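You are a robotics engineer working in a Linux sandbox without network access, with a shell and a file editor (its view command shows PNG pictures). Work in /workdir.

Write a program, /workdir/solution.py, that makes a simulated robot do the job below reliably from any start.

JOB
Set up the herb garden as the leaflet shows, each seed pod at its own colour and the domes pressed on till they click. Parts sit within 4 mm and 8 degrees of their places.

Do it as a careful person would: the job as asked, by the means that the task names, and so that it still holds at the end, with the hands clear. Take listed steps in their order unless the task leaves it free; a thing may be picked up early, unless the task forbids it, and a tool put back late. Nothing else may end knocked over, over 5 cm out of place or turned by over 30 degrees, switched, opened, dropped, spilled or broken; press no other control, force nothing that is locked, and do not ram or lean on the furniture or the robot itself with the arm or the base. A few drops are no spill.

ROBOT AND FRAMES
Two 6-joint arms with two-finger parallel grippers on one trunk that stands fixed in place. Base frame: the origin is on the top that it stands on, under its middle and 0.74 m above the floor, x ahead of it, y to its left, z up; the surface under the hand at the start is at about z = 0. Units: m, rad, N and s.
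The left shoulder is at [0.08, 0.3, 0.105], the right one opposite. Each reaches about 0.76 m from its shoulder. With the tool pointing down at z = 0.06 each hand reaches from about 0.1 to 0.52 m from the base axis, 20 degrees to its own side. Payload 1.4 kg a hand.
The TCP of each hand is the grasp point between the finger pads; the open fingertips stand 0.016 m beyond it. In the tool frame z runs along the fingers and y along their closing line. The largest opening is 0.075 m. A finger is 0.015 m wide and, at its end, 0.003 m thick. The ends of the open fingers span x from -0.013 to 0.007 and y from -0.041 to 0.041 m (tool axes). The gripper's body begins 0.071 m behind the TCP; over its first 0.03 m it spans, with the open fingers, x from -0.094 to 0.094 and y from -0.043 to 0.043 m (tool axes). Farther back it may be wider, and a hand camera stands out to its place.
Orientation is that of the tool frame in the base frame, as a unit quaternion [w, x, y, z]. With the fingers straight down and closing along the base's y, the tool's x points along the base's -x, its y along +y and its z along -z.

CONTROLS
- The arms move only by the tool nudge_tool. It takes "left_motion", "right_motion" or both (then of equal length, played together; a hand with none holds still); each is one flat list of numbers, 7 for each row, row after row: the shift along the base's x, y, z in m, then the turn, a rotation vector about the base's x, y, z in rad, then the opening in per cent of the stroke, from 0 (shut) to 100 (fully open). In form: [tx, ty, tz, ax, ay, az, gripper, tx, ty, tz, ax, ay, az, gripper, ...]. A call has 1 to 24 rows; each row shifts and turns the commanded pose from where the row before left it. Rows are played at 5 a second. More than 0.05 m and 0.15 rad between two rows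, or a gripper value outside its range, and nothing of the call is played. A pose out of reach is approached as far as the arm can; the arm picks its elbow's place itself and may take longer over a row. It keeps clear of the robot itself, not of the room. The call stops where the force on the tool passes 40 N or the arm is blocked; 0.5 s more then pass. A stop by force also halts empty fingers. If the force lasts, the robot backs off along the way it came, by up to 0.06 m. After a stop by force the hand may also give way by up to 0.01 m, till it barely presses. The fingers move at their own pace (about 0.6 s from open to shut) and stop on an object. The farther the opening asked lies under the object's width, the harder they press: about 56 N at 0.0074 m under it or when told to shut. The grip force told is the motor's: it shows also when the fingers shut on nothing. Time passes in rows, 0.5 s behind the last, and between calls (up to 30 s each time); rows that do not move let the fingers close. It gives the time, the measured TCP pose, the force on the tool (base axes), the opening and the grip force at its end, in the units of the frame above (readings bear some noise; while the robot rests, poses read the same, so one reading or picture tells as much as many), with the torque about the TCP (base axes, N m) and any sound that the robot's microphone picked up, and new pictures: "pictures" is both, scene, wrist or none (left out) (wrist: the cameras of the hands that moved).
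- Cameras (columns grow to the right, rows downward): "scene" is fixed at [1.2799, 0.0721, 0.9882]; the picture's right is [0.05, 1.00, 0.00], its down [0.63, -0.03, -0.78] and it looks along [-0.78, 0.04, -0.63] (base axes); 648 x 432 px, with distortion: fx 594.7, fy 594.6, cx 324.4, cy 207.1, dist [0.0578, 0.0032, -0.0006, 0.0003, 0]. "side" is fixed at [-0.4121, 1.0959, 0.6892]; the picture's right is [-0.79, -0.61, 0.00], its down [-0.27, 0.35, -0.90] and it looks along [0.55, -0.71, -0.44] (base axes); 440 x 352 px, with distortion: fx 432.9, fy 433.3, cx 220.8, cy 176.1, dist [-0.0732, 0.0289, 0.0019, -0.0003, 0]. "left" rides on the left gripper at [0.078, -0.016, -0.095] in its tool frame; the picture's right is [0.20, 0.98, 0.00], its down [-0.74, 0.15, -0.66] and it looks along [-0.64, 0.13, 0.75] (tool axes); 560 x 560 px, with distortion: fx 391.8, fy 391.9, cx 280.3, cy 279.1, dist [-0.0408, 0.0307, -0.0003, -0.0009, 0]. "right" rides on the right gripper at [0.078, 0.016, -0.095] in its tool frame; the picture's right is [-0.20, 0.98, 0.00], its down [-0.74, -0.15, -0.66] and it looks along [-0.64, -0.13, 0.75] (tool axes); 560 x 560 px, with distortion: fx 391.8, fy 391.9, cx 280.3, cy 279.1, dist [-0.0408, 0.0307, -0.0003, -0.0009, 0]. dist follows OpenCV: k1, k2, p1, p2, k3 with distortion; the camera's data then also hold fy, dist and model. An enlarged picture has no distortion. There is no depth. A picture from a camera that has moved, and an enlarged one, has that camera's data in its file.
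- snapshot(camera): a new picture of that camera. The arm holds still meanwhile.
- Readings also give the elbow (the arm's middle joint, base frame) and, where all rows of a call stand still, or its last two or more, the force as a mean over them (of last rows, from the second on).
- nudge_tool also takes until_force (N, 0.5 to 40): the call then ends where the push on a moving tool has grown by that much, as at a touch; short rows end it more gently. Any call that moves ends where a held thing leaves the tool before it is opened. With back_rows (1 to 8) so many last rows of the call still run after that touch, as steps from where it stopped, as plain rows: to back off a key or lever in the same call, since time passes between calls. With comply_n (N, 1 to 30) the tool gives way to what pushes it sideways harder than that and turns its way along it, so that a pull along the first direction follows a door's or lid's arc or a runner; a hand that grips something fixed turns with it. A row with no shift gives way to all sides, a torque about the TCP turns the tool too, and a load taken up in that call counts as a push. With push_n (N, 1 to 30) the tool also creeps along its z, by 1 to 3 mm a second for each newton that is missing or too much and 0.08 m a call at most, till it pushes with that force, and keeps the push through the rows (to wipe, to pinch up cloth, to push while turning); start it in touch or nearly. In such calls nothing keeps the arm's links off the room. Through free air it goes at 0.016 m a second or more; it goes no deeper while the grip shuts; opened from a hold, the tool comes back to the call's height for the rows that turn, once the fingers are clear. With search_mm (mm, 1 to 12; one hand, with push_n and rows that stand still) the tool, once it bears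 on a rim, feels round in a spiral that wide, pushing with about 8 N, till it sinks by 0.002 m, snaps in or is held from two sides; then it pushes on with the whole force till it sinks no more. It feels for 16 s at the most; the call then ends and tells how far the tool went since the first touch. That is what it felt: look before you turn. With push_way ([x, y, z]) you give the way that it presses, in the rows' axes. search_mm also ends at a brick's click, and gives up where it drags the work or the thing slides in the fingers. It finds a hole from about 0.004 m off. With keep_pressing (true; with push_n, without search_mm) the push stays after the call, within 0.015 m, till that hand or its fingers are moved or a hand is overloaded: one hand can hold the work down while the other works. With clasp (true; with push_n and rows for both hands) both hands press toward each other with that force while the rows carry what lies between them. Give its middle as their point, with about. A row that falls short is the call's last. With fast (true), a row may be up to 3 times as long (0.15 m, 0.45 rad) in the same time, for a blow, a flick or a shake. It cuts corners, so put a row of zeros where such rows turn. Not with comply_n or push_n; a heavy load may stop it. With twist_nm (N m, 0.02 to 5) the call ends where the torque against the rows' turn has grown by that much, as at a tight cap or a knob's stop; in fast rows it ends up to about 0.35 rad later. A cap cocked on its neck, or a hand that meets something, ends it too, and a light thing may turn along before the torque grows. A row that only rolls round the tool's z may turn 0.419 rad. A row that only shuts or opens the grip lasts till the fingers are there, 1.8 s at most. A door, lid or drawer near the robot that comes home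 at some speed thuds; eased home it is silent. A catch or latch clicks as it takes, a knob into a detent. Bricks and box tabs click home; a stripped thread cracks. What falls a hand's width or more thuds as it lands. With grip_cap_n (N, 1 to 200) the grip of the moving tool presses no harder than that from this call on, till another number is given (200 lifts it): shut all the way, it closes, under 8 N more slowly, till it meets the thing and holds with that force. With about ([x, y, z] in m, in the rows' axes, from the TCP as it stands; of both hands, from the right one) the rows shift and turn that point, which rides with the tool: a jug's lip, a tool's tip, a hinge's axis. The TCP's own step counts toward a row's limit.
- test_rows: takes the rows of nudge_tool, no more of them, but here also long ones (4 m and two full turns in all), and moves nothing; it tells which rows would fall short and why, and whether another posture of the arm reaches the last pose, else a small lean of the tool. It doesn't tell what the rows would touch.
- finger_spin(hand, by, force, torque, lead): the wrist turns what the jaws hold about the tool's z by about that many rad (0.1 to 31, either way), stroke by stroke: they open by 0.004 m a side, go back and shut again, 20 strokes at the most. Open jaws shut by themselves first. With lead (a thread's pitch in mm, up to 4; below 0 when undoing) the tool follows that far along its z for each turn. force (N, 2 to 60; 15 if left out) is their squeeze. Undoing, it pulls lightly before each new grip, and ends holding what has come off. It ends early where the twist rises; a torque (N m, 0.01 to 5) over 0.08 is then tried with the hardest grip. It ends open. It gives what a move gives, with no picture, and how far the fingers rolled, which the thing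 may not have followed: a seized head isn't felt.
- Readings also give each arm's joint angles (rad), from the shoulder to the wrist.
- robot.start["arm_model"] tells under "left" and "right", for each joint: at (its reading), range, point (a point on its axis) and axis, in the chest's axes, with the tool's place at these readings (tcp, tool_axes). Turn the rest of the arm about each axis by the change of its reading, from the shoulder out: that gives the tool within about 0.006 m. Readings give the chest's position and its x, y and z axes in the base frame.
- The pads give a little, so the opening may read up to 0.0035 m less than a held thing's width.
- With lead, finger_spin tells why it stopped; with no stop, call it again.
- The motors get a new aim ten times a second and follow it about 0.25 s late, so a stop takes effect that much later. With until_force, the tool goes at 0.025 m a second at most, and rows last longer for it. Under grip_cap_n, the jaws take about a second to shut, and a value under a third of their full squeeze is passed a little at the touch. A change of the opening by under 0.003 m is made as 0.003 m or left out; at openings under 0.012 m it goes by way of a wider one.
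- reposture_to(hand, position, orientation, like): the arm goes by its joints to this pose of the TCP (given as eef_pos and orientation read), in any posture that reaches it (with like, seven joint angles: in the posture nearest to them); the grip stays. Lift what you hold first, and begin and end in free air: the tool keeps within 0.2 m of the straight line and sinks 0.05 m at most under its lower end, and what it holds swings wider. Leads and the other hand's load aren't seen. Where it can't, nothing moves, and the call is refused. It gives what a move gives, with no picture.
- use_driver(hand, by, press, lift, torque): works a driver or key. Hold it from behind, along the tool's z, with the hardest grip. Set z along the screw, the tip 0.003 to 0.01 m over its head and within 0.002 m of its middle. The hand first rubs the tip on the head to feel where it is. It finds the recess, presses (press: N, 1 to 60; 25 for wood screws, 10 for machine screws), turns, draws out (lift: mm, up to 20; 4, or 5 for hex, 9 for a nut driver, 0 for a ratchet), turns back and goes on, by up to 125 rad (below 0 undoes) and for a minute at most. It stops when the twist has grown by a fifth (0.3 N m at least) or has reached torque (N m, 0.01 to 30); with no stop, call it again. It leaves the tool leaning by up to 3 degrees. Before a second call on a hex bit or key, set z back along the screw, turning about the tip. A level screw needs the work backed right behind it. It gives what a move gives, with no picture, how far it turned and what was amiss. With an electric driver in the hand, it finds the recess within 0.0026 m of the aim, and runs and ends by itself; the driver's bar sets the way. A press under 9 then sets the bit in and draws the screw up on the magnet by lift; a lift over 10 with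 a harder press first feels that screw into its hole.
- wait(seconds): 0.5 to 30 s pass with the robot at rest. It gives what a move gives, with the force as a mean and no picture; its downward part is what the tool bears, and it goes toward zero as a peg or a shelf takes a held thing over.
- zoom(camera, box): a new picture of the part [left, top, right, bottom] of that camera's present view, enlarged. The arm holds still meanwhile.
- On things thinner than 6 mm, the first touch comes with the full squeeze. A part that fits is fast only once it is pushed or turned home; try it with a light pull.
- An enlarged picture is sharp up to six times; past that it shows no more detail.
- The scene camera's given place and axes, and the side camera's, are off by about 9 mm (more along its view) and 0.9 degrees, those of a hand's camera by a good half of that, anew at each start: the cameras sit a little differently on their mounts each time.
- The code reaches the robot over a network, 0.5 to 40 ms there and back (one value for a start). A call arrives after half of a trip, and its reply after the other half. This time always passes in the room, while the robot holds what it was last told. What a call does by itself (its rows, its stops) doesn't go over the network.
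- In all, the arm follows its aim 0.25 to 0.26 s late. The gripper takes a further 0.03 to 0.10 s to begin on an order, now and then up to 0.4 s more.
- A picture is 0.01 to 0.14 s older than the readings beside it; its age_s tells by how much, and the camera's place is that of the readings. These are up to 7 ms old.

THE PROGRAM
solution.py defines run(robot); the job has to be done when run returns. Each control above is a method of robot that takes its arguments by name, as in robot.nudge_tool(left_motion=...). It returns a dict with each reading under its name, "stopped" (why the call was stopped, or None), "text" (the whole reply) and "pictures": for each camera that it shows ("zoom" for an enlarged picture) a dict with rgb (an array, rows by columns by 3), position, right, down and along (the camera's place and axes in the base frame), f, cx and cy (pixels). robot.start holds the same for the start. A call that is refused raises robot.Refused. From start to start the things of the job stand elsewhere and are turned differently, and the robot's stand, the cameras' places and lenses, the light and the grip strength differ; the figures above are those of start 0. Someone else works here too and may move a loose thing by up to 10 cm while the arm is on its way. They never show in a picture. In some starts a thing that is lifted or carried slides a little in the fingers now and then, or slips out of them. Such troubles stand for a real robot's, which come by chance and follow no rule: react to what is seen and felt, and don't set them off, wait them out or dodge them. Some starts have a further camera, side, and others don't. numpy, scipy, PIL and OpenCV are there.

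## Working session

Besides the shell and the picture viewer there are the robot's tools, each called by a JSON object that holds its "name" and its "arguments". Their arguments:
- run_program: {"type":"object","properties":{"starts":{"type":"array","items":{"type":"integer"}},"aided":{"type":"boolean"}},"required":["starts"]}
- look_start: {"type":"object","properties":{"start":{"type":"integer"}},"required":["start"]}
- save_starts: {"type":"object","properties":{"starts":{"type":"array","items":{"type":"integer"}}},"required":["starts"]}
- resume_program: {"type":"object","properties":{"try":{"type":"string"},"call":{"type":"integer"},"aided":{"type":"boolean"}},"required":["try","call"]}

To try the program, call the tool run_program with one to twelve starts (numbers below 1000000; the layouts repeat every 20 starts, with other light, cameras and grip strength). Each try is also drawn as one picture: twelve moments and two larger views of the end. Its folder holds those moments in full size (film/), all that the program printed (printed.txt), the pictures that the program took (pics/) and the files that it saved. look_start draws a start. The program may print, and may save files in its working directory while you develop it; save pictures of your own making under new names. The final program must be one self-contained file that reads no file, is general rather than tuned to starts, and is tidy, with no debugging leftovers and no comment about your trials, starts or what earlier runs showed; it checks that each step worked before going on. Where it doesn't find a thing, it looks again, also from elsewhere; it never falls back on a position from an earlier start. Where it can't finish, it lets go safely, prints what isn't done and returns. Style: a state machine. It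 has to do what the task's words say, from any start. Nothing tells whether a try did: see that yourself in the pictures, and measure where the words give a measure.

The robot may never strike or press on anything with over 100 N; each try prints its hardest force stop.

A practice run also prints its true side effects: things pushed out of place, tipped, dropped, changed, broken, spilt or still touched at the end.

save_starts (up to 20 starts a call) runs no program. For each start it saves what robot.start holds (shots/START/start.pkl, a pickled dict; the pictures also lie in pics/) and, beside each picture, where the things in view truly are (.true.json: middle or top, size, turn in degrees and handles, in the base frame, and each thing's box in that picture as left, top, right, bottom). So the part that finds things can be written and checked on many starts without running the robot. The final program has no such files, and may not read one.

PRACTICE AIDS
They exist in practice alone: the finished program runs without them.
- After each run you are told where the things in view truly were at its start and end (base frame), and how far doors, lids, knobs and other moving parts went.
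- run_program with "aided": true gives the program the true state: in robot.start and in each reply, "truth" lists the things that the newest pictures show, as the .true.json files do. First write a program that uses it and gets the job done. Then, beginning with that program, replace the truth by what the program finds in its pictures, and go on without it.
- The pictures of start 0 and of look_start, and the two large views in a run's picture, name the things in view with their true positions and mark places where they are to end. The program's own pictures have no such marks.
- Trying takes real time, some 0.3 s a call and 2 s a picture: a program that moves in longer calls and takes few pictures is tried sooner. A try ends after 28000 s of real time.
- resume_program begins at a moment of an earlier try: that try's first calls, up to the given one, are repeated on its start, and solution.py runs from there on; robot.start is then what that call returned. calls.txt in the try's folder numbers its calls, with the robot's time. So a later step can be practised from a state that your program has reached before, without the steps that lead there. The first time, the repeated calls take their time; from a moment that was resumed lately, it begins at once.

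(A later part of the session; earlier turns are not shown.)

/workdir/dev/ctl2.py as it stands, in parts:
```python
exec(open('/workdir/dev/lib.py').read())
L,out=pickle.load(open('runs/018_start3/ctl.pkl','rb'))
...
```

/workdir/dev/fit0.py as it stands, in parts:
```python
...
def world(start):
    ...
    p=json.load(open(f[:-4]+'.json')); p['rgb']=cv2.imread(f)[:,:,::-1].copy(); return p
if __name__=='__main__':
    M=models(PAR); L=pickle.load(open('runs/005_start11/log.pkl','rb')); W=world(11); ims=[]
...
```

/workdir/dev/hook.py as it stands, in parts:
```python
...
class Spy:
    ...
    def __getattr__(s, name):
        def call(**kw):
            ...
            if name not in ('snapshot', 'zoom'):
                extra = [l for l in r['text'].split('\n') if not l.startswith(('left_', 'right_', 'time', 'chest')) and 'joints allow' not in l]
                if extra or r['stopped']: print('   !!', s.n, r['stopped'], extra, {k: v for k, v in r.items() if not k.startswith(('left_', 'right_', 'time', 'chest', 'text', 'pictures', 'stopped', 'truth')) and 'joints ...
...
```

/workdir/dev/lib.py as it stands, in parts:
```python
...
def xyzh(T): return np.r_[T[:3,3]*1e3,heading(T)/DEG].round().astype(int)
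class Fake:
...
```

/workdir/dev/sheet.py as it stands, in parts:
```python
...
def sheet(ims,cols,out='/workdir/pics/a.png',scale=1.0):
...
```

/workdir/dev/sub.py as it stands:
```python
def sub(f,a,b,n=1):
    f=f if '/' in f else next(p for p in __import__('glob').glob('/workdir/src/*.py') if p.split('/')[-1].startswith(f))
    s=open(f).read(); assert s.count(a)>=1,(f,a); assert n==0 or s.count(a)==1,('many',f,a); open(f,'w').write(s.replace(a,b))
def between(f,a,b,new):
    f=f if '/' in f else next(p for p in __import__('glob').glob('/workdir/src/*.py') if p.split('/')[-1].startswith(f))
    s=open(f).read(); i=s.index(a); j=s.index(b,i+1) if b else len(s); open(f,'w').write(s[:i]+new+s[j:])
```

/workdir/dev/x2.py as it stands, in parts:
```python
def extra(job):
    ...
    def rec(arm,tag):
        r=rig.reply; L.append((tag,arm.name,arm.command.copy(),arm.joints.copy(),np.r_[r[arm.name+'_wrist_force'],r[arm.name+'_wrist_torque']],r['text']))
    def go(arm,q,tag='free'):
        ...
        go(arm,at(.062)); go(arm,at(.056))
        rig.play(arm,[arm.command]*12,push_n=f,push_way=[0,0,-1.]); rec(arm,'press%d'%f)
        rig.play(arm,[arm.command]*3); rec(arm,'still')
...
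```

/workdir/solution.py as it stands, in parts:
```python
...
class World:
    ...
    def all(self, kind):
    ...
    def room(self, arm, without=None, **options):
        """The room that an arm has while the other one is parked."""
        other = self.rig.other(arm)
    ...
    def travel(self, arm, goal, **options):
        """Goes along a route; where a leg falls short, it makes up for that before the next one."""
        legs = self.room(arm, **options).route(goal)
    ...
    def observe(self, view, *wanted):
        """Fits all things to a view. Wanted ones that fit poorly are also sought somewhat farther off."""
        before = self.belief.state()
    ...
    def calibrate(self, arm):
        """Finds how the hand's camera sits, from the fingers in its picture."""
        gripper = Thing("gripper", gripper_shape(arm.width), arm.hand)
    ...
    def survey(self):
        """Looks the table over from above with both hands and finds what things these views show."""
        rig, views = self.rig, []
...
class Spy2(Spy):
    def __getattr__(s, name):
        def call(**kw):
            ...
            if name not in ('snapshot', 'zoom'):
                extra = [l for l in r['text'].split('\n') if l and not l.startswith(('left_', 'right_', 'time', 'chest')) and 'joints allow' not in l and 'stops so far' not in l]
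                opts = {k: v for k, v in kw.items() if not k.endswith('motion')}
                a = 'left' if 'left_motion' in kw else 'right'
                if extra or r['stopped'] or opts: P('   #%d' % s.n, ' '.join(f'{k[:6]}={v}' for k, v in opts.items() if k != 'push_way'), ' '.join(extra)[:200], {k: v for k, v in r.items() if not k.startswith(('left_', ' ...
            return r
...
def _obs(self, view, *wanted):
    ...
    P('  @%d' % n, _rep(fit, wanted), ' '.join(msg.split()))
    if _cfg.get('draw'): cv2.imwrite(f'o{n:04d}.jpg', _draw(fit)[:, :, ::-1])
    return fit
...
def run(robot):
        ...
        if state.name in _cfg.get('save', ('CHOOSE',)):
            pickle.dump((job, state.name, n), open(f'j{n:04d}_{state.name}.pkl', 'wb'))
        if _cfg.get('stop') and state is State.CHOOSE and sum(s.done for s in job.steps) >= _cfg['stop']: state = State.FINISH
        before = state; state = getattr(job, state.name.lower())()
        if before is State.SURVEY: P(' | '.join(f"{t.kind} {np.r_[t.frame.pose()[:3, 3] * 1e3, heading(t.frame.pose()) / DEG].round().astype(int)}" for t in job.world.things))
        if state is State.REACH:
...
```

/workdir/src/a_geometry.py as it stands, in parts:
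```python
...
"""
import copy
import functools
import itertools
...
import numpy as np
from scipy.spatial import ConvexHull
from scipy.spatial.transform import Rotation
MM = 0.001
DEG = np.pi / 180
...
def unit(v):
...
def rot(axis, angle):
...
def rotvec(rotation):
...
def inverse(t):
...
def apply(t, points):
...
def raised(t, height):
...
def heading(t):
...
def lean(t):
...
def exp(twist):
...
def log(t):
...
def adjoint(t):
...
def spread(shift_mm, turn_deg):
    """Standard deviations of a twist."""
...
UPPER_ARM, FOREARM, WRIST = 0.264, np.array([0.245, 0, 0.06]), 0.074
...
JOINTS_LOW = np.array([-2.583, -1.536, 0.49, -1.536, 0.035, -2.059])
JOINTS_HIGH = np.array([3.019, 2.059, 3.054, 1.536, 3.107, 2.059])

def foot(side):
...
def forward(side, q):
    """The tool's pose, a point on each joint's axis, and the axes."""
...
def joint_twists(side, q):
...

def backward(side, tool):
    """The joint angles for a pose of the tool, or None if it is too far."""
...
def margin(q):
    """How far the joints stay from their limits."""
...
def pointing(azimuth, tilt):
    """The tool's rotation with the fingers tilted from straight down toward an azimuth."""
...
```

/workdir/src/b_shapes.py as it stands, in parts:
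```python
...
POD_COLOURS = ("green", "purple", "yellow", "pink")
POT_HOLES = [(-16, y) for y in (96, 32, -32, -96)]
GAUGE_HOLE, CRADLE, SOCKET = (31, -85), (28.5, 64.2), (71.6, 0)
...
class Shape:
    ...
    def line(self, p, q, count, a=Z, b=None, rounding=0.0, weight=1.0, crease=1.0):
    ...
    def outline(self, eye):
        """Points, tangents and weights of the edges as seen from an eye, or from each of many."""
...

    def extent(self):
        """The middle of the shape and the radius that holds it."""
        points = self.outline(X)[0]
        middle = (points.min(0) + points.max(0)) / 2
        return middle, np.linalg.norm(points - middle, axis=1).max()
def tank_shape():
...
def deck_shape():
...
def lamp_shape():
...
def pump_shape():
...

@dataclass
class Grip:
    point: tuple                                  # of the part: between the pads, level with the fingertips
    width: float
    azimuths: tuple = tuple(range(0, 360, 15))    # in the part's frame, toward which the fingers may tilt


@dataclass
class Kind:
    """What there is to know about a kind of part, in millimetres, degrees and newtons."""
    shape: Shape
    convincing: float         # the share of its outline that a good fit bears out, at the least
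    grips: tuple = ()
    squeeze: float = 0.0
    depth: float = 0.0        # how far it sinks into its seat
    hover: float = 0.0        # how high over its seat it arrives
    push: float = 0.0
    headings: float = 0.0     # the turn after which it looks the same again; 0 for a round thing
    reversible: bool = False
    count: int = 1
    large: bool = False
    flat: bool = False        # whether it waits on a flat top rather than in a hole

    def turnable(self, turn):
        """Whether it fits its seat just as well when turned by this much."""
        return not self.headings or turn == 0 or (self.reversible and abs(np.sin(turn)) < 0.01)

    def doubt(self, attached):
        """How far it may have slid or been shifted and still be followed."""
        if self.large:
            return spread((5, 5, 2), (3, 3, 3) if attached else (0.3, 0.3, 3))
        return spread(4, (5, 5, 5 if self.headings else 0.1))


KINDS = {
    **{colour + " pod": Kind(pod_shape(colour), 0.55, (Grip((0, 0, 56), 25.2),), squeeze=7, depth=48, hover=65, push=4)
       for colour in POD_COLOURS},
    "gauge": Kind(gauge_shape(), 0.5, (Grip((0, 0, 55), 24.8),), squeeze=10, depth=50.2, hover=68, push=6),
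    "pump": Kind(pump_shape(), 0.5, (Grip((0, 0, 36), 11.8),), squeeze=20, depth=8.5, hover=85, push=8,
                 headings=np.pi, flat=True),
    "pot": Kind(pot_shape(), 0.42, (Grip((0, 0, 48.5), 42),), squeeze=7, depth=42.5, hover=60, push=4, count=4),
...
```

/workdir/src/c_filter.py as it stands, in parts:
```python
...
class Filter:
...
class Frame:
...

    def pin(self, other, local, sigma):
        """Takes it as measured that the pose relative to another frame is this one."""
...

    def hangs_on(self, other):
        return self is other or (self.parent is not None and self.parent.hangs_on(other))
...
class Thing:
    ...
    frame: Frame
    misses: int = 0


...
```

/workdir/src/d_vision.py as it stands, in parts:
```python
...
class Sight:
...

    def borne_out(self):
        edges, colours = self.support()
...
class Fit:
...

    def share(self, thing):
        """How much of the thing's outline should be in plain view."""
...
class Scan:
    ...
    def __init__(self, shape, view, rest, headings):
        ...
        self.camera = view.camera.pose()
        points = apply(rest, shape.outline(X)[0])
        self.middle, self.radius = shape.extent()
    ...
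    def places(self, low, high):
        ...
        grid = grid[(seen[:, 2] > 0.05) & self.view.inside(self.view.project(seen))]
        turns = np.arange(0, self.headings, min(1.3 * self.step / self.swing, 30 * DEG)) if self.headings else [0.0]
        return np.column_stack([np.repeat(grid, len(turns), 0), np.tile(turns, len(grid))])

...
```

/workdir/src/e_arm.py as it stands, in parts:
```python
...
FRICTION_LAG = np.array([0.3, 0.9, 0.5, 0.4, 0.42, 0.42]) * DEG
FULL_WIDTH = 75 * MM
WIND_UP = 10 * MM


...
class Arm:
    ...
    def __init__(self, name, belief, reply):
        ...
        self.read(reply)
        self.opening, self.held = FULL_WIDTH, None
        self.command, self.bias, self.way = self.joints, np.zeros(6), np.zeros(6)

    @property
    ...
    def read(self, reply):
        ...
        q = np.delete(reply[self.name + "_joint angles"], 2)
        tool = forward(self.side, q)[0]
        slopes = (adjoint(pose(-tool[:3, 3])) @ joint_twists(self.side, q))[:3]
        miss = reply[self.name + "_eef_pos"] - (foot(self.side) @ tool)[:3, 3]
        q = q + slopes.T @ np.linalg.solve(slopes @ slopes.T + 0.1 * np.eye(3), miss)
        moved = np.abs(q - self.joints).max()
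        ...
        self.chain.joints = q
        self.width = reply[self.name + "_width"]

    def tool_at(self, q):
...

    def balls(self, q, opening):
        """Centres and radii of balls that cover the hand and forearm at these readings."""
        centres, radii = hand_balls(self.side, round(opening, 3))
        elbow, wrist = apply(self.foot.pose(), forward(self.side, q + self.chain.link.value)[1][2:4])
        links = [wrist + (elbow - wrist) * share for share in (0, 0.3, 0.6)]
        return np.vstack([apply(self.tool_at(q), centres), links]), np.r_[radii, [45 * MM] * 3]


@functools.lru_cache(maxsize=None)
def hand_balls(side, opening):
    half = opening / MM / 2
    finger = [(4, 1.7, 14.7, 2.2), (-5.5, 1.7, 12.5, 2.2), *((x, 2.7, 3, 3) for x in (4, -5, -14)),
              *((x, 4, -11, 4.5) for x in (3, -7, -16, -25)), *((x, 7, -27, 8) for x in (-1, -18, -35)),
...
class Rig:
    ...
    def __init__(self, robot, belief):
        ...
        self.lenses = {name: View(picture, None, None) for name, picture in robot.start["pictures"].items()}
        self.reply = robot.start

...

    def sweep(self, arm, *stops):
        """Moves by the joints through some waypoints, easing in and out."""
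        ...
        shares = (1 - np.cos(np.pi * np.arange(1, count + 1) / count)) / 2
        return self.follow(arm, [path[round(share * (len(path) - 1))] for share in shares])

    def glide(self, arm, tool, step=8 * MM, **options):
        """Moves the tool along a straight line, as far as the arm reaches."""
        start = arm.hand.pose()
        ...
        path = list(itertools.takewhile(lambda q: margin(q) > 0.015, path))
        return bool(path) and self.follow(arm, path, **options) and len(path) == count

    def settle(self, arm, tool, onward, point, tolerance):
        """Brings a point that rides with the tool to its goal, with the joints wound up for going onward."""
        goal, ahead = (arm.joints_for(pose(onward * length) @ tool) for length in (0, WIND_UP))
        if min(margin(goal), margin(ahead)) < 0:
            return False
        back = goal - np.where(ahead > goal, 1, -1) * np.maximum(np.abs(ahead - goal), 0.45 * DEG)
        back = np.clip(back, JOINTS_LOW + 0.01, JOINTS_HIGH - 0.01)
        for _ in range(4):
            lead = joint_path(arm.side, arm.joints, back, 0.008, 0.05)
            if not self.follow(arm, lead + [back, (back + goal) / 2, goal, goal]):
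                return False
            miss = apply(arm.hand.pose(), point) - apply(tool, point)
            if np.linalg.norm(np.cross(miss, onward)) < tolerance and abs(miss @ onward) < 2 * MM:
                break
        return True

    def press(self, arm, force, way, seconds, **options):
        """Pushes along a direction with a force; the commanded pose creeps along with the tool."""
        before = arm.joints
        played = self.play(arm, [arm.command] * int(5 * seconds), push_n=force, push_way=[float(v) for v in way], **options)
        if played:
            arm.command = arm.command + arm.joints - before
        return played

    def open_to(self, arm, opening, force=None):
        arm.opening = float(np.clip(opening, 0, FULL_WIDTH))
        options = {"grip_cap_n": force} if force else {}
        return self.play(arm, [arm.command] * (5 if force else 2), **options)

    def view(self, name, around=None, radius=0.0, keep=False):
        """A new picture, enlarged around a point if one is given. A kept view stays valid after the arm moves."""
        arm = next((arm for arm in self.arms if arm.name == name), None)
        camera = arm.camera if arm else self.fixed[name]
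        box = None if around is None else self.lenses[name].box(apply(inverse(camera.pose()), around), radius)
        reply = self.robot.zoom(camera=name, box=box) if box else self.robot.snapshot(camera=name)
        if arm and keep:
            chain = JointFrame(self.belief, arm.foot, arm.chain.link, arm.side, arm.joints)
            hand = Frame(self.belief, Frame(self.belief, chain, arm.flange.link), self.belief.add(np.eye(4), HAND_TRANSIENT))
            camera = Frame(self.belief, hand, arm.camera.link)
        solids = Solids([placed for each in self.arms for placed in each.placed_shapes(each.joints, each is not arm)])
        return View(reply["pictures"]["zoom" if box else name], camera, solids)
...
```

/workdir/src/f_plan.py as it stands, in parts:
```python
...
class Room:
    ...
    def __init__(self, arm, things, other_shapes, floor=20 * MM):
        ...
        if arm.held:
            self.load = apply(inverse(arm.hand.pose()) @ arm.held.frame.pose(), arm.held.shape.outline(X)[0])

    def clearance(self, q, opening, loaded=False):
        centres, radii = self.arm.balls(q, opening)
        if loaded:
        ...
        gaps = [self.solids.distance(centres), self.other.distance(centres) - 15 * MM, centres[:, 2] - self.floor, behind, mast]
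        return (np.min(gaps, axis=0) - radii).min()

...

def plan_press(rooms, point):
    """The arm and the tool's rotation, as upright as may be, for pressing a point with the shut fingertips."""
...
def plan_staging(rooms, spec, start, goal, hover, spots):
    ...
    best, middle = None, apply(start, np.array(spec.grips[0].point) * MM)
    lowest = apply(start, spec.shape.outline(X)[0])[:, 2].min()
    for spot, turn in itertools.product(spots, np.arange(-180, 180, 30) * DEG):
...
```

```bash
cd /workdir && grep -n -m12 -E 'pump|^[A-Z]' runs/011_start1/log.txt | cut -c1-110 | head -12; ls runs/011_start1/pics | sed -n 1,40p | tr '\n' ' '; python - <<'E'
import sys,glob,cv2
sys.path.insert(0,'/workdir/dev')
from sheet import sheet
fs=sorted(glob.glob('/workdir/runs/011_start1/pics/*.png'))
sheet([cv2.imread(f)[::-1,::-1,::-1].copy() for f in (fs[14],fs[16],fs[20])],3,scale=.9)
E
```

```text
1:SURVEY n=0 t=0 
2:green pod [ 306 -165    4    0] | purple pod [305 -41   5   0] | yellow pod [ 305 -227    4    0] | pink pod
3:CHOOSE n=28 t=60 
4:CHOOSE n=28 t=60 
6:REACH n=28 t=60 pump
7:  @31 pump:79/10 hand [-1.3 3.9 38.5 -0.2 0.2 -0. ]
8:  @35 pump:78/10 hand [-2.1 3.3 39.1 -0.4 -0.1 -0.2]
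9:  @37 pump:79/10 hand [ 0.9 0.2 41.6 -0.1 -0. -0.1]
10:  @39 pump:76/10 hand [ 2.8 -1.7 1.8 0. 0.3 0.4]
11:  @44 pump:75/9 hand [-1.7 -1.1 -1.6 0.3 -0.2 0.1]
12:  @49 pump:78/9 hand [ 0.6 0.1 0.4 -0.3 0. 0.3]
13:GRASP n=49 t=114 pump
000_left.json 000_left.png 000_right.json 000_right.png 000_scene.json 000_scene.png 000_side.json 000_side.png 005_left.json 005_left.png 010_right.json 010_right.png 013_left.json 013_left.png 015_left.json 015_left.png 018_left.json 018_left.png 020_left.json 020_left.png 026_right.json 026_right.png 028_right.json 028_right.png 031_right.json 031_right.png 033_right.json 033_right.png 040_left.json 040_left.png 045_left.json 045_left.png 048_left.json 048_left.png 050_left.json 050_left.png 056_left.json 056_left.png 062_left.json 062_left.png 
```

View /workdir/pics/a.png

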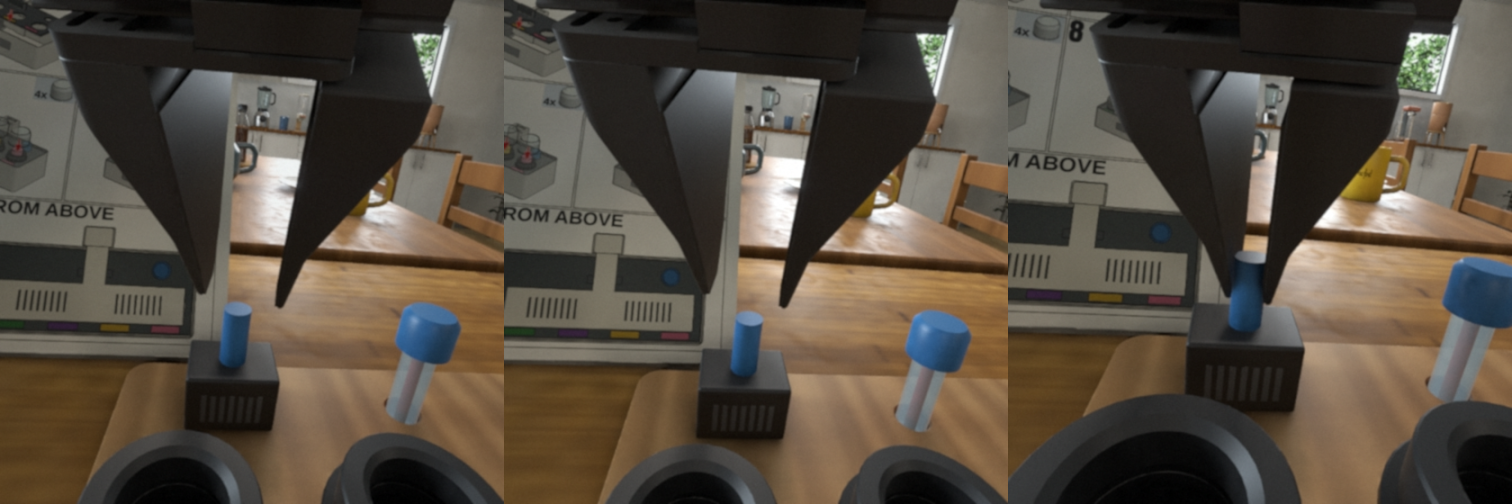

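```bash
cd /workdir && python - <<'E'
exec(open('/workdir/dev/sub.py').read())
sub('a','JOINTS_HIGH = np.array([3.019, 2.059, 3.054,','JOINTS_HIGH = np.array([3.019, 2.059, 2.52,')
sub('c','    misses: int = 0\n','''    found: bool = False

    def points(self):
        return apply(self.frame.pose(), self.shape.points())

    def middle(self):
        return apply(self.frame.pose(), self.shape.extent()[0])
''')
between('c','    def pin(','    def hangs_on(','''    def pin(self, other, local, sigma, axes=np.eye(4)):
        """Takes it as measured that the pose relative to another frame is this one; axes lead to those of sigma."""
        relative = inverse(other.pose()) @ self.pose() if other else self.pose()
        self.belief.measure(adjoint(axes) @ self.jacobian_from(other), adjoint(axes) @ log(inverse(relative) @ local), sigma)

''')
sub('b','''    def extent(self):
        """The middle of the shape and the radius that holds it."""
        points = self.outline(X)[0]
''','''    def points(self):
        return self.outline(X + Y)[0]

    def extent(self):
        """The middle of the shape and the radius that holds it."""
        points = self.points()
''')
sub('d','apply(rest, shape.outline(X)[0])','apply(rest, shape.points())')
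sub('f','arm.held.shape.outline(X)[0]','arm.held.shape.points()')
sub('d','''    def share(self, thing):''','''    def tint(self, thing):
        return self.seen[thing].support()[1] if thing in self.seen else 0.0

    def share(self, thing):''')
sub('d','''    def borne_out(self):''','''    def pixels_of(self, points):
        return self.view.project(apply(self.relative(), points))

    def borne_out(self):''')
# ---- arms
sub('e','''FULL_WIDTH = 75 * MM
WIND_UP = 10 * MM
''','''STIFFNESS = np.array([95, 95, 95, 25, 25, 25])    # N m per rad
FULL_WIDTH = 75 * MM
WIND_UP = 10 * MM


class Trouble(Exception):
    """Something has not gone as planned."""


class Slipped(Trouble):
    """The held part has left the fingers."""


class Blocked(Trouble):
    """The arm was stopped, or cannot get where it should go."""


class Unseen(Trouble):
    """A thing is not where it was."""
''')
sub('e','''        self.opening, self.held = FULL_WIDTH, None
        self.command, self.bias, self.way = self.joints, np.zeros(6), np.zeros(6)
''','''        self.opening, self.held, self.least_width = FULL_WIDTH, None, 0.0
        self.command, self.way = self.joints, np.zeros(6)
''')
sub('e','''        self.width = reply[self.name + "_width"]
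''','''        self.width, self.force = reply[self.name + "_width"], np.array(reply[self.name + "_wrist_force"])
''')
sub('e','''        tool = forward(self.side, q)[0]
        slopes = (adjoint(pose(-tool[:3, 3])) @ joint_twists(self.side, q))[:3]
        miss = reply[self.name + "_eef_pos"] - (foot(self.side) @ tool)[:3, 3]
''','''        slopes = tool_slopes(self.side, q)
        miss = reply[self.name + "_eef_pos"] - (foot(self.side) @ forward(self.side, q)[0])[:3, 3]
''')
sub('a','def backward(','''def tool_slopes(side, q):
    """How the tool's position changes with each joint."""
    return (adjoint(pose(-forward(side, q)[0][:3, 3])) @ joint_twists(side, q))[:3]


def backward(''')
between('e','    def balls(','@functools','''    def balls(self, q, opening):
        """Centres and radii of balls that cover the hand and forearm at these readings, and the hand's gap to the upper arm."""
        centres, radii = hand_balls(self.side, round(opening, 3))
        centres = apply(self.tool_at(q), centres)
        shoulder, elbow, wrist = apply(self.foot.pose(), forward(self.side, q + self.chain.link.value)[1][1:4])
        along = np.clip((centres - shoulder) @ (elbow - shoulder) / UPPER_ARM ** 2, -0.4, 1)
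        gap = (np.linalg.norm(centres - shoulder - along[:, None] * (elbow - shoulder), axis=1) - radii).min() - 44 * MM
        links = [wrist + (elbow - wrist) * share for share in (0, 0.3, 0.6)]
        return np.vstack([centres, links]), np.r_[radii, [45 * MM] * 3], gap


''')
between('e','        self.reply = robot.start','    def sweep(','''        self.reply, self.clicks = robot.start, 0

    def other(self, arm):
        return self.arms[1 - self.arms.index(arm)]

    def call(self, control, **arguments):
        try:
            reply = getattr(self.robot, control)(**arguments)
        except self.robot.Refused as refusal:
            for arm in self.arms:
                arm.command = arm.joints
            raise Blocked from refusal
        self.clicks += any(sound in str(reply.get("heard")) for sound in ("snap", "click"))
        return reply

    def send(self, arm, commands, **options):
        """Sends joint commands as the rows of one call. Returns whether they were all played."""
        rows, before = [], forward(arm.side, arm.command)[0]
        for arm.command in commands:
            after = forward(arm.side, arm.command)[0]
            rows += [*(after - before)[:3, 3], *rotvec(after[:3, :3] @ before[:3, :3].T), 100 * arm.opening / FULL_WIDTH]
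            before = after
        self.reply = self.call("nudge_tool", **{arm.name + "_motion": [float(v) for v in rows]}, **options)
        for each in self.arms:
            each.read(self.reply)
        if self.reply["stopped"]:
            arm.command, arm.way = arm.joints, np.zeros(6)
        return not self.reply["stopped"]

    def play(self, arm, commands, **options):
        """Plays any number of joint commands and minds the held part. Returns False where an expected touch ends them."""
        commands = [q for a, b in zip([arm.command, *commands], commands) for q in joint_path(arm.side, a, b, 0.045, 0.135)]
        played = all(self.send(arm, commands[k:k + 24], **options) for k in range(0, len(commands), 24))
        if arm.held and not played:
            self.send(arm, [arm.command] * 4)
        if arm.held and arm.width < arm.least_width:
            raise Slipped
        if not played and not {"until_force", "push_n"} & set(options):
            raise Blocked
        return played

    def follow(self, arm, path, **options):
        """Leads the joint readings along a path; each command lies ahead by the friction's lag.

        Rows are relative, so in free air the next ones also make up for what is left of the way."""
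        commands, before, run = [], arm.joints, np.zeros(6)
        for q in path:
            way = np.where(np.abs(q - before) > 0.02 * DEG, np.sign(q - before), arm.way)
            run = np.where(way == arm.way, run, 0) + np.abs(q - before)
            arm.way, before = way, q
            commands.append(q + way * FRICTION_LAG)
        played = self.play(arm, commands + commands[-1:], **options)
        if "until_force" not in options:
            left = path[-1] - arm.joints
            arm.command = arm.command - left + np.clip(left, -DEG, DEG) * np.where(run > 0.3 * DEG, 0.2, 0.6)
        return played

''')
between('e','    def settle(','    def view(','''    def settle(self, arm, tool, onward, point, tolerance):
        """Brings a point that rides with the tool to its goal, with the joints wound up for going onward."""
        goal, ahead = (arm.joints_for(pose(onward * length) @ tool) for length in (0, WIND_UP))
        if min(margin(goal), margin(ahead)) < 0:
            raise Blocked
        back = goal - np.where(ahead > goal, 1, -1) * np.maximum(np.abs(ahead - goal), 0.45 * DEG)
        back = np.clip(back, JOINTS_LOW + 0.01, JOINTS_HIGH - 0.01)
        for _ in range(4):
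            self.follow(arm, joint_path(arm.side, arm.joints, back, 0.008, 0.05) + [back, (back + goal) / 2, goal, goal])
            miss = apply(arm.hand.pose(), point) - apply(tool, point)
            if np.linalg.norm(np.cross(miss, onward)) < tolerance and abs(miss @ onward) < 2 * MM:
                break

    def withdraw(self, arm, tool):
        """Glides to a pose, and once more if the arm falls short of it."""
        for _ in range(2):
            if np.linalg.norm((tool - arm.hand.pose())[:3, 3]) > 5 * MM:
                self.glide(arm, tool)

    def press(self, arm, force, seconds=2.4, **options):
        """Pushes down with a force, which stays until it is eased."""
        self.play(arm, [arm.command] * round(5 * seconds), push_n=force, push_way=[0.0, 0.0, -1.0], **options)
        arm.command = arm.joints

    def ease(self, arm):
        """Takes the downward push off the soft joints."""
        for _ in range(3):
            give = arm.force[2] * (tool_slopes(arm.side, arm.joints)[2] ** 2 / STIFFNESS).sum()
            sunk = backward(arm.side, raised(forward(arm.side, arm.joints)[0], -min(give, 40 * MM)))
            if arm.force[2] < 4 or sunk is None:
                break
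            arm.command = sunk
            self.play(arm, [(sunk + arm.joints) / 2, arm.joints, arm.joints])
        arm.command, arm.way = arm.joints, np.zeros(6)

    def open_to(self, arm, opening, force=None):
        arm.opening = float(np.clip(opening, 0, FULL_WIDTH))
        options = {"grip_cap_n": force} if force else {}
        self.play(arm, [arm.command] * (5 if force else 2), **options)

''')
sub('e','reply = self.robot.zoom(camera=name, box=box) if box else self.robot.snapshot(camera=name)','reply = self.call("zoom", camera=name, box=box) if box else self.call("snapshot", camera=name)')
sub('e','''        return self.follow(arm, [path[round''','''        self.follow(arm, [path[round''')
sub('e','''        """Moves the tool along a straight line, as far as the arm reaches."""''','''        """Moves the tool along a straight line, as far as the arm reaches."""''')
sub('e','''        return bool(path) and self.follow(arm, path, **options) and len(path) == count
''','''        if path:
            self.follow(arm, path, **options)
''')
# ---- planning
sub('f','centres, radii = self.arm.balls(q, opening)','centres, radii, own_gap = self.arm.balls(q, opening)')
sub('f','return (np.min(gaps, axis=0) - radii).min()','return min((np.min(gaps, axis=0) - radii).min(), 2 * own_gap)')
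between('f','@dataclass\nclass Plan','def plan_press(','''@dataclass
class Plan:
    cost: float
    arm: Arm
    grip: Grip
    tool: np.ndarray    # the tool in the part's frame
    goal: np.ndarray    # where the part is to go
    hover: float


def plan_transfer(rooms, spec, start, goal, hover, whim=0.0):
    """The easiest way for one of the arms to take a part at its start and bring it to its goal, or None.

    whim blurs the costs, so that a second attempt need not repeat the first."""
    best, itself = None, Solids([(np.eye(4), spec.shape)])
    for tilt, grip, room in itertools.product(np.arange(0, 76, 5) * DEG, spec.grips, rooms):
        base, opening = tilt / (20 * DEG), grip.width * MM + PLAY
        if best and best.cost < base + 1.5:
            break
        middle = np.array(grip.point) * MM + Z * ((FINGERTIP - PAD) @ (np.sin(tilt), 0, np.cos(tilt)))
        tools = [pose(middle, pointing(azimuth * DEG, tilt)) @ pose(-PAD) for azimuth in grip.azimuths]
        centres, radii = hand_balls(room.arm.side, opening)
        takes = [room.effort(start @ tool, opening, LIFT) if (itself.distance(apply(tool, centres)) > radii).all() else np.inf
                 for tool in tools]
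        if min(takes) == np.inf:
            continue
        puts = [room.effort(goal @ tool, opening, hover) for tool in tools]
        takes, puts = (costs + whim * RANDOM.random(len(tools)) for costs in (takes, puts))
        for i, j in itertools.product(range(len(tools)), repeat=2):
            turn = (grip.azimuths[j] - grip.azimuths[i]) * DEG
            cost = base + takes[i] + puts[j]
            if cost < (best.cost if best else np.inf) and spec.turnable(turn):
                best = Plan(cost, room.arm, grip, tools[i], goal @ pose(rotation=rot(Z, turn)), hover)
    return best


''')
sub('f','spec.shape.outline(X)[0]','spec.shape.points()',0)
E
cat > src/g_world.py <<'E'
# ----------------------------------------------------------------------------------------------
# Finding the things and keeping them in sight.

SURVEY_FLOOR = 0.16
WORK_AREA = np.array([0.12, -0.42, -2 * MM]), np.array([0.56, 0.7, 20 * MM])
OUTLOOKS = ((0.33, 0.47, 90), (0.36, 0.2, 0), (0.28, 0.11, -90), (0.36, -0.06, -60))    # x, y, roll for the left hand


class World:
    def __init__(self, robot):
        self.belief = Filter()
        self.rig = Rig(robot, self.belief)
        self.everything = [Thing(kind, spec.shape, Frame(self.belief, None, self.belief.add(np.eye(4), np.zeros(6))))
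                           for kind, spec in KINDS.items() for _ in range(spec.count)]
        self.tank = next(thing for thing in self.everything if thing.kind == "tank")
        self.label_votes = np.zeros((len(POT_HOLES), len(POD_COLOURS)))

    @property
    def things(self):
        """The things whose places are known."""
        return [thing for thing in self.everything if thing.found and (self.tank.found or not self.on_tank(thing))]

    def on_tank(self, thing):
        return thing.frame.hangs_on(self.tank.frame)

    def lose(self, thing):
        thing.frame.hang_on(None)
        thing.found = False

    def taken(self):
        return Solids([(thing.frame.pose(), thing.shape) for thing in self.things])

    def room(self, arm, without=None, floor=20 * MM):
        """The room that an arm has while the other one is parked."""
        other = self.rig.other(arm)
        return Room(arm, [thing for thing in self.things if thing is not without], other.placed_shapes(parking(other)), floor)

    def travel(self, arm, goal, **options):
        """Goes along a route; where a leg falls short, it makes up for that before the next one."""
        if margin(goal) < 0:
            raise Blocked
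        legs = self.room(arm, **options).route(goal)
        for leg in legs:
            self.rig.sweep(arm, *leg)
            if leg is not legs[-1] and np.linalg.norm((arm.hand.pose() - arm.tool_at(leg[-1]))[:3, 3]) > 8 * MM:
                self.rig.sweep(arm, leg[-1])

    def rise(self, arm, height):
        self.rig.sweep(arm, *self.room(arm).climb(arm.joints, height))

    def park(self, arm, **options):
        if np.abs(arm.joints - parking(arm)).max() > 5 * DEG:
            self.travel(arm, parking(arm), **options)

    def fit(self, view, things=None):
        things = self.things if things is None else things
        return Fit(self.belief, view, things, [thing for thing in self.things if thing not in things])

    def observe(self, view, *wanted):
        """Fits all things to a view. Wanted ones that fit poorly are also sought somewhat farther off."""
        before = self.belief.state()
        fit = self.fit(view)
        for thing, scale in itertools.product(wanted, (1, 2.2)):
            spec = KINDS[thing.kind]
            if fit.share(thing) and fit.support(thing) < spec.convincing:
                first = self.belief.state()
                self.belief.restore(before)
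                self.belief.loosen(thing.frame.link, scale * spec.doubt(thing.frame.parent is not None))
                loosened, second = self.belief.state(), self.fit(view)
                if second.support(thing) > max(fit.support(thing) + 0.08, 0.9 * spec.convincing):
                    fit, before = second, loosened
                else:
                    self.belief.restore(first)
        for thing, sight in fit.seen.items():
            if thing.kind == "deck":
                self.read_labels(sight)
        return fit

    def read_labels(self, sight):
        layers = DIRECTIONS + np.array([COLOUR_NAMES.index(colour) for colour in POD_COLOURS])
        for spot, pixel in zip(sight.spots_shown, sight.pixels[len(sight.shown):]):
            if sight.thing.shape.colours[spot] == "label":
                hole = np.abs(np.array(POT_HOLES)[:, 1] * MM - sight.thing.shape.spots[spot, 1]).argmin()
                self.label_votes[hole] += sight.view.evidence(layers, pixel, 1.0)

    def label_colours(self):
        """The colours of the deck's labels, hole by hole."""
        votes = self.label_votes / np.maximum(self.label_votes.sum(1, keepdims=True), 1)
        return [POD_COLOURS[k] for k in linear_sum_assignment(-votes)[1]]

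    def calibrate(self, arm):
        """Finds how the hand's camera sits, from the fingers in its picture."""
        gripper = Thing("gripper", gripper_shape(arm.width), arm.hand)
        return bool(Fit(self.belief, self.rig.view(arm.name), [gripper]).seen)

    def glance(self, arm, point, distance, roll, floor=SURVEY_FLOOR):
        """Points the hand's camera at a place and returns a list with the view, if it can get there."""
        q = self.room(arm, floor=floor).lookout(point, distance, roll)
        if q is None:
            return []
        self.park(self.rig.other(arm), floor=floor)
        self.travel(arm, q, floor=floor)
        return [self.rig.view(arm.name, keep=True)]

    def outlooks(self):
        return [(arm, np.array([x, y * arm.side, 0.03]), 0.36, roll * arm.side * DEG)
                for arm in self.rig.arms for x, y, roll in OUTLOOKS]

    def survey(self):
        """Looks the table over from above with both hands and finds what things these views show."""
        for arm in self.rig.arms:
            self.rise(arm, 0.22)
            self.rig.sweep(arm, parking(arm))
            self.calibrate(arm)
        views = [view for outlook in self.outlooks() for view in self.glance(*outlook)]
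        for kind in KINDS:
            self.discover(kind, views, views)
        for view in views:
            self.rig.forget(view)

    def search(self, enough, near, hints):
        """Looks for the missing things, first around a place and then everywhere, until enough are found.

        hints are rows of a thing, a frame and a pose in it where that thing may well be."""
        tops = [thing.points()[:, 2].max() for thing in self.everything if self.on_tank(thing) and not self.tank.found]
        floor = max([SURVEY_FLOOR] + tops)
        arms = sorted(self.rig.arms, key=lambda arm: np.linalg.norm(arm.foot.pose()[:3, 3] - near) + 0.2 * bool(arm.held))
        outlooks = [(arm, near, 0.3, RANDOM.choice((-60, 0, 60)) * DEG) for arm in (arms[0], *arms)]
        outlooks += sorted(self.outlooks(), key=lambda outlook: np.linalg.norm(outlook[1] - near))
        views = []
        try:
            for count, outlook in enumerate(outlooks):
                new = self.glance(*outlook, floor)
                views += new
                for view in new:
                    self.review(view)
                for thing, parent, local in hints:
                    if new and not thing.found:
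                        self.adopt(thing, parent, local, new[0], views)
                for kind in KINDS:
                    self.discover(kind, new, views)
                    if count and not enough():
                        self.discover(kind, new, views, fallen=True)
                if views and enough():
                    break
        finally:
            for view in views:
                self.rig.forget(view)

    def review(self, view):
        """Gives up the loose things that a view should show plainly and does not."""
        fit = self.observe(view)
        for thing in fit.missed:
            if thing.frame.parent is None and fit.share(thing) > 0.5:
                self.lose(thing)

    def discover(self, kind, scanned, views, fallen=False):
        """Scans some views for the missing things of a kind, and takes up those that all views bear out."""
        spec, taken = KINDS[kind], self.taken()
        missing = [thing for thing in self.everything if thing.kind == kind and not thing.found]
        if not missing:
            return
        found = []
        for view, (rest, low, high) in itertools.product(scanned, self.haunts(kind, fallen)):
            scan = Scan(spec.shape, view, rest, spec.headings if abs(rest[2, 2]) > 0.99 else 2 * np.pi)
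            found += [(score, inverse(view.camera.pose()) @ place, view, rest, (low[2] + high[2]) / 2)
                      for score, place in scan.best(low, high, taken, 2 + len(missing))]
        for _, seen, view, *resting in sorted(found, key=lambda item: -item[0])[:6 + 3 * len(missing)]:
            middle = apply(view.camera.pose() @ seen, spec.shape.extent()[0])
            if missing and self.taken().distance(middle[None])[0] > 4 * MM and self.adopt(missing[0], view.camera, seen, view, views, resting):
                missing.pop(0)

    def haunts(self, kind, fallen):
        """Rows of an attitude in which a kind of thing may rest and two corners of where it may do so."""
        spec, (low, high) = KINDS[kind], np.array(WORK_AREA)
        if spec.large:
            low[2] = high[2] = 0 if kind == "tank" else 12 * MM
        if not fallen:
            return [(np.eye(4), low, high)]
        rows = [(rest, low, high) for rest in spec.rests()]
        for deck in self.things:
            if deck.kind == "deck" and self.on_tank(deck) and not spec.large:
                corners = deck.points().min(0), deck.points().max(0)
                corners[0][2], corners[1][2] = deck.frame.pose()[2, 3] + np.array([2, 12]) * MM
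                rows += [(rest, *corners) for rest in (np.eye(4), *spec.rests())]
        return rows

    def adopt(self, thing, parent, local, first, views, resting=None):
        """Takes a thing up at a pose in some frame, if a first view and then the others bear that out.

        resting is its attitude and the height of what it rests on."""
        belief, spec, frame, before = self.belief, KINDS[thing.kind], thing.frame, self.belief.state()
        frame.put(parent, local, spread(7 if resting else 3, (3, 3, 4 if spec.headings else 0.1)))
        frame.hang_on(None)
        if resting:
            rest, height = resting
            place = frame.pose() @ inverse(rest)
            level = pose((*place[:2, 3], height), rot(Z, heading(place))) @ rest
            tilt = 0.4 if rest[2, 2] > 0.99 else 3
            frame.pin(None, level, spread((99, 99, 0.5 if thing is self.tank else 7), (tilt, tilt, 99)), rest)
        thing.found, evidence = True, []
        for view in sorted(views, key=lambda view: view is not first):
            fit = self.fit(view, [thing])
            if view is first and fit.support(thing) < spec.convincing:
                break
            evidence.append(fit.share(thing) * np.array([1, fit.support(thing), fit.tint(thing)]))
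        share, support, tint = sum(evidence, np.zeros(3))
        thing.found = share > 0.35 and support > 0.7 * spec.convincing * share and tint > 0.2 * share
        if not thing.found:
            belief.restore(before)
        return thing.found


E
cat > src/h_job.py <<'E'
# ----------------------------------------------------------------------------------------------
# The job.

MOST_TRIES = 12
SEAT_HEIGHT = 3 * MM
CLICK_FORCES = (10, 16, 21, 26)


class State(Enum):
    SURVEY = auto()     # find the things
    CHOOSE = auto()     # take the leaflet's next step and plan it
    FIND = auto()       # look for what is missing
    REACH = auto()      # bring the fingers round the part
    GRASP = auto()      # shut them and lift
    CARRY = auto()      # take the part over its seat
    ALIGN = auto()      # line it up
    INSERT = auto()     # lower it home
    RELEASE = auto()    # let go and back off
    CHECK = auto()      # see whether it sits
    PRESS = auto()      # push it home from above
    RECOVER = auto()    # get clear after a trouble
    FINISH = auto()     # clear the hands and tell what is not done
    DONE = auto()


@dataclass(eq=False)
class Step:
    """One part of the leaflet: it goes to a seat on the part of an earlier step."""
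    kind: str
    base: "Step" = None
    seat: tuple = (0, 0, 0)
    label: int = None         # a pod goes by the colour of this label
    part: Thing = None        # once it sits
    tries: int = 0

    def local(self):
        return pose(np.array(self.seat) * MM)

    def place(self):
        return self.base.part.frame.pose() @ self.local()


def leaflet():
    tank = Step("tank")
    deck = Step("deck", tank, (0, 0, 66))
    pots = [Step("pot", deck, (*hole, -36.3)) for hole in POT_HOLES]
    post = Step("post", tank, (*SOCKET, 60))
    return [tank, Step("pump", tank, (*CRADLE, 7)), deck, Step("gauge", deck, (*GAUGE_HOLE, -44.2)), *pots,
            *(Step("pod", pot, (0, 0, 4), label) for label, pot in enumerate(pots)),
            *(Step("dome", pot, (0, 0, 46.3)) for pot in pots), post, Step("lamp", post, (0, 0, 130))]


def shows_grille(sight, side):
    """Whether a long face of the pump shows the bars of its grille."""
    across = np.linspace(-13, 13, 53)
    points = np.array([[(15 * side, y, z) for y in across] for z in (10, 14, 18)]) * MM
    light = cv2.remap(sight.view.tones[..., 0], sight.pixels_of(points).astype(np.float32), None, cv2.INTER_LINEAR).mean(0)
    return abs((light - light.mean()) @ np.exp(2j * np.pi * across / 4.1)) / len(across) > 0.015


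class Job:
    def __init__(self, robot):
        self.world = World(robot)
        self.rig, self.belief = self.world.rig, self.world.belief
        self.steps = leaflet()
        self.step, self.arm = self.steps[0], self.rig.arms[0]
        self.part = self.plan = self.origin = self.trouble = None
        self.base = self.goal = None    # the part is on its way to this pose on this thing, or on the table
        self.clicks_before = self.pushes = 0
        self.free_spots = []

    def run(self):
        state = State.SURVEY
        while state is not State.DONE:
            state = self.advance(state)

    def advance(self, state):
        try:
            return getattr(self, state.name.lower())()
        except Trouble as trouble:
            self.trouble = trouble
            self.step.tries += 1
            return State.RECOVER if self.step.tries < MOST_TRIES + 4 else State.FINISH

    # What the states share.

    @property
    def spec(self):
        return KINDS[self.step.kind]

    def loose_parts(self):
        used = [step.part for step in self.steps]
        return [thing for thing in self.world.things if thing.kind == self.step.kind and thing not in used]

    def all_at_hand(self):
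        return self.world.tank.found and bool(self.loose_parts())

    def target(self):
        return self.base.frame.pose() @ self.goal if self.base else self.goal

    def grasping(self, distance):
        return backed(self.part.frame.pose() @ self.plan.tool, distance)

    def seating(self, height):
        """The tool's pose with the held part at a height over its goal."""
        return self.target() @ pose(height * Z) @ inverse(self.part.frame.link.value) if self.base else (
            raised(self.goal, height) @ inverse(self.part.frame.link.value))

    def misfit(self, part):
        """How far a part lies to the side of its seat, how far above it, and how far it is turned."""
        offset = inverse(self.step.place()) @ part.frame.pose()
        turn = abs(heading(offset)) if self.spec.headings else 0.0
        turn = min(turn, np.pi - turn) if self.spec.reversible else turn
        return np.linalg.norm(apply(offset, self.spec.depth * MM * Z)[:2]), offset[2, 3], max(lean(offset), turn)

    def over_seat(self, part):
        aside, height, turn = self.misfit(part)
        return aside < 5 * MM and turn < 7 * DEG and -5 * MM < height < (self.spec.depth + 2) * MM

    def unsettle(self, thing, shift_mm, turn_deg):
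        """Allows for a thing having been pushed a little."""
        spin = turn_deg if KINDS[thing.kind].headings else 0
        self.belief.loosen(thing.frame.link, spread(shift_mm, (turn_deg, turn_deg, spin)))

    def look(self):
        """Takes a picture, which has to show the part and, near its seat, something of the garden."""
        near = self.base and np.linalg.norm((self.target() - self.part.frame.pose())[:2, 3]) < 40 * MM
        fit = self.world.observe(self.rig.view(self.arm.name), self.part, *([self.world.tank, self.base] if near else []))
        if near and not any(self.world.on_tank(thing) for thing in fit.seen if thing is not self.part):
            raise Unseen(self.world.tank)
        if self.part not in fit.seen:
            raise Unseen(self.part)
        return fit

    def servo(self, goal, onward, point, tolerance):
        """Looks and corrects until a point of the tool is in line with its goal. Returns by how much it is still off."""
        for count in itertools.count():
            self.look()
            tool, hand = goal(), self.arm.hand.pose()
            miss = apply(hand, point) - apply(tool, point)
            aside, askew = np.linalg.norm(np.cross(miss, onward)), np.linalg.norm(rotvec((inverse(tool) @ hand)[:3, :3]))
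            if count == 3 or (aside < tolerance * (1 + count / 4) and abs(miss @ onward) < 3 * MM and askew < 1.2 * DEG):
                return aside
            self.rig.settle(self.arm, tool, onward, point, 0.7 * tolerance)

    def put_back(self):
        self.base, self.goal = None, self.origin
        return State.CARRY

    # The states.

    def survey(self):
        self.world.survey()
        return State.CHOOSE

    def choose(self):
        step = next((step for step in self.steps if step.part is None), None)
        if step is None or step.tries >= MOST_TRIES:
            return State.FINISH
        if step is not self.step:
            self.step, self.part, self.clicks_before = step, None, self.rig.clicks
        if step.label is not None:
            step.kind = self.world.label_colours()[step.label] + " pod"
        step.tries += 1
        if not self.all_at_hand():
            return State.FIND
        if step.base is None:
            step.part = self.world.tank
            return State.CHOOSE
        place, hover, whim = step.place(), self.spec.hover * MM, 0.0 if step.tries < 3 else 1.0
        parts = sorted(self.loose_parts(), key=lambda thing: np.linalg.norm((thing.frame.pose() - place)[:3, 3]))
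        if parts[0].frame.parent is None and self.over_seat(parts[0]):
            self.part, self.base, self.goal, self.pushes = parts[0], step.base.part, step.local(), 0
            self.part.frame.hang_on(self.base.frame)
            return State.CHECK
        for self.base, self.part in itertools.product((step.base.part, None), parts):
            start = self.origin = self.part.frame.pose()
            rooms = [self.world.room(arm, self.part, self.part.points()[:, 2].min()) for arm in self.rig.arms]
            if self.base:
                self.plan = plan_transfer(rooms, self.spec, start, place, hover, whim)
            else:
                here = apply(start, np.array(self.spec.grips[0].point) * MM * [1, 1, 0])
                self.plan = plan_staging(rooms, self.spec, start, place, hover, [here] if self.spec.flat else self.free_spots[-4:])
            if self.plan:
                self.arm, self.pushes = self.plan.arm, 0
                self.goal = inverse(self.base.frame.pose()) @ self.plan.goal if self.base else self.plan.goal
                return State.REACH
        step.tries += 3
        return State.FIND

    def find(self):
        lost = self.part if self.world.tank.found else self.world.tank
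        near = lost.middle() if lost and lost.middle()[0] > WORK_AREA[0][0] else np.mean(WORK_AREA, 0)
        hints = []
        if self.part and self.origin is not None and self.world.tank.found:
            hints = [(self.part, None, self.origin), (self.part, self.step.base.part.frame, self.step.local())]
        self.world.search(self.all_at_hand, near * [1, 1, 0.5], hints)
        if not self.all_at_hand():
            self.step.tries += 3
        if self.arm.held:
            return State.CARRY if self.world.tank.found else self.put_back()
        return State.CHOOSE

    def reach(self):
        arm, part = self.arm, self.part
        self.world.park(self.rig.other(arm))
        arm.opening = self.plan.grip.width * MM + PLAY
        self.world.travel(arm, arm.joints_for(self.grasping(STANDOFF)))
        sight = self.look().seen[part]
        facing = unit(inverse(sight.relative())[:3, 3])[0]
        if part.kind == "pump" and abs(facing) > 0.3 and shows_grille(sight, np.sign(facing)) != (facing < 0):
            part.frame.link.value = part.frame.link.value @ pose(rotation=rot(Z, np.pi))
        moved = log(inverse(self.origin) @ part.frame.pose())
        if np.linalg.norm(moved[:3]) > 20 * MM or np.linalg.norm(moved[3:]) > 12 * DEG:
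            return State.CHOOSE
        onward = self.grasping(0)[:3, 2]
        self.servo(lambda: self.grasping(STANDOFF), onward, PAD, 3 * MM)
        self.rig.glide(arm, self.grasping(0))
        if self.servo(lambda: self.grasping(0), onward, PAD, 2 * MM) > 4.5 * MM:
            raise Blocked
        return State.GRASP

    def grasp(self):
        arm, part, width = self.arm, self.part, self.plan.grip.width * MM
        self.origin = part.frame.pose()
        part.frame.hang_on(arm.hand)
        self.rig.open_to(arm, 0, self.spec.squeeze)
        self.unsettle(part, 1.5, 1.5)
        self.look()
        pads = apply(inverse(self.grasping(0)) @ arm.hand.pose(), PAD) - PAD
        if not width - 4.5 * MM < arm.width < width + 1.5 * MM or np.linalg.norm(pads) > 6.5 * MM:
            raise Blocked
        arm.held, arm.least_width = part, min(0.6 * arm.width, arm.width - 3 * MM)
        if self.spec.flat and not self.spec.large and self.step.tries == 1:
            self.free_spots.append(self.origin[:3, 3])
        self.rig.withdraw(arm, raised(arm.hand.pose(), LIFT))
        self.unsettle(part, 0.7, 1.5)
        self.look()
        return State.CARRY

    def carry(self):
        arm = self.arm
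        if self.step.tries >= MOST_TRIES and self.base:
            return self.put_back()
        for turn in np.array([0, 15, -15, 30, -30, 60, -60, 180]) * DEG:
            self.goal = self.goal @ pose(rotation=rot(Z, turn))
            if self.spec.turnable(turn) and min(margin(arm.joints_for(self.seating(h))) for h in (0, self.plan.hover)) > 0.02:
                break
            self.goal = self.goal @ pose(rotation=rot(Z, -turn))
        else:
            if self.base:
                return self.put_back()
        self.world.park(self.rig.other(arm))
        self.world.travel(arm, arm.joints_for(self.seating(self.plan.hover)))
        self.unsettle(self.part, 0.5, 1)
        return State.ALIGN

    def align(self):
        entry = self.spec.depth * MM + 5 * MM if self.base or self.goal is self.origin else 6 * MM
        point = self.part.frame.link.value[:3, 3]
        self.servo(lambda: self.seating(max(self.plan.hover, entry)), -Z, point, 2.5 * MM)
        self.rig.glide(self.arm, self.seating(entry))
        self.unsettle(self.part, 0.3, 0.3)
        self.servo(lambda: self.seating(entry), -Z, point, 0.9 * MM)
        return State.INSERT

    def insert(self):
        arm, spec, part = self.arm, self.spec, self.part
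        self.rig.glide(arm, self.seating(2 * MM), step=4 * MM, until_force=12)
        self.rig.press(arm, spec.push)
        self.unsettle(part, 0.7, 1)
        if not self.base:
            return State.RELEASE
        if not KINDS[self.base.kind].large:
            self.unsettle(self.base, (1, 1, 0), 0.5)
        self.look()
        if self.misfit(part)[1] < SEAT_HEIGHT or (spec.clicks and self.over_seat(part)):
            return State.RELEASE
        self.rig.press(arm, spec.push + 3, 1, search_mm=4)
        self.unsettle(part, 1, 1.5)
        self.look()
        if self.misfit(part)[1] < SEAT_HEIGHT or (self.step.tries > 2 and self.over_seat(part)):
            return State.RELEASE
        self.step.tries += 1
        self.rig.ease(arm)
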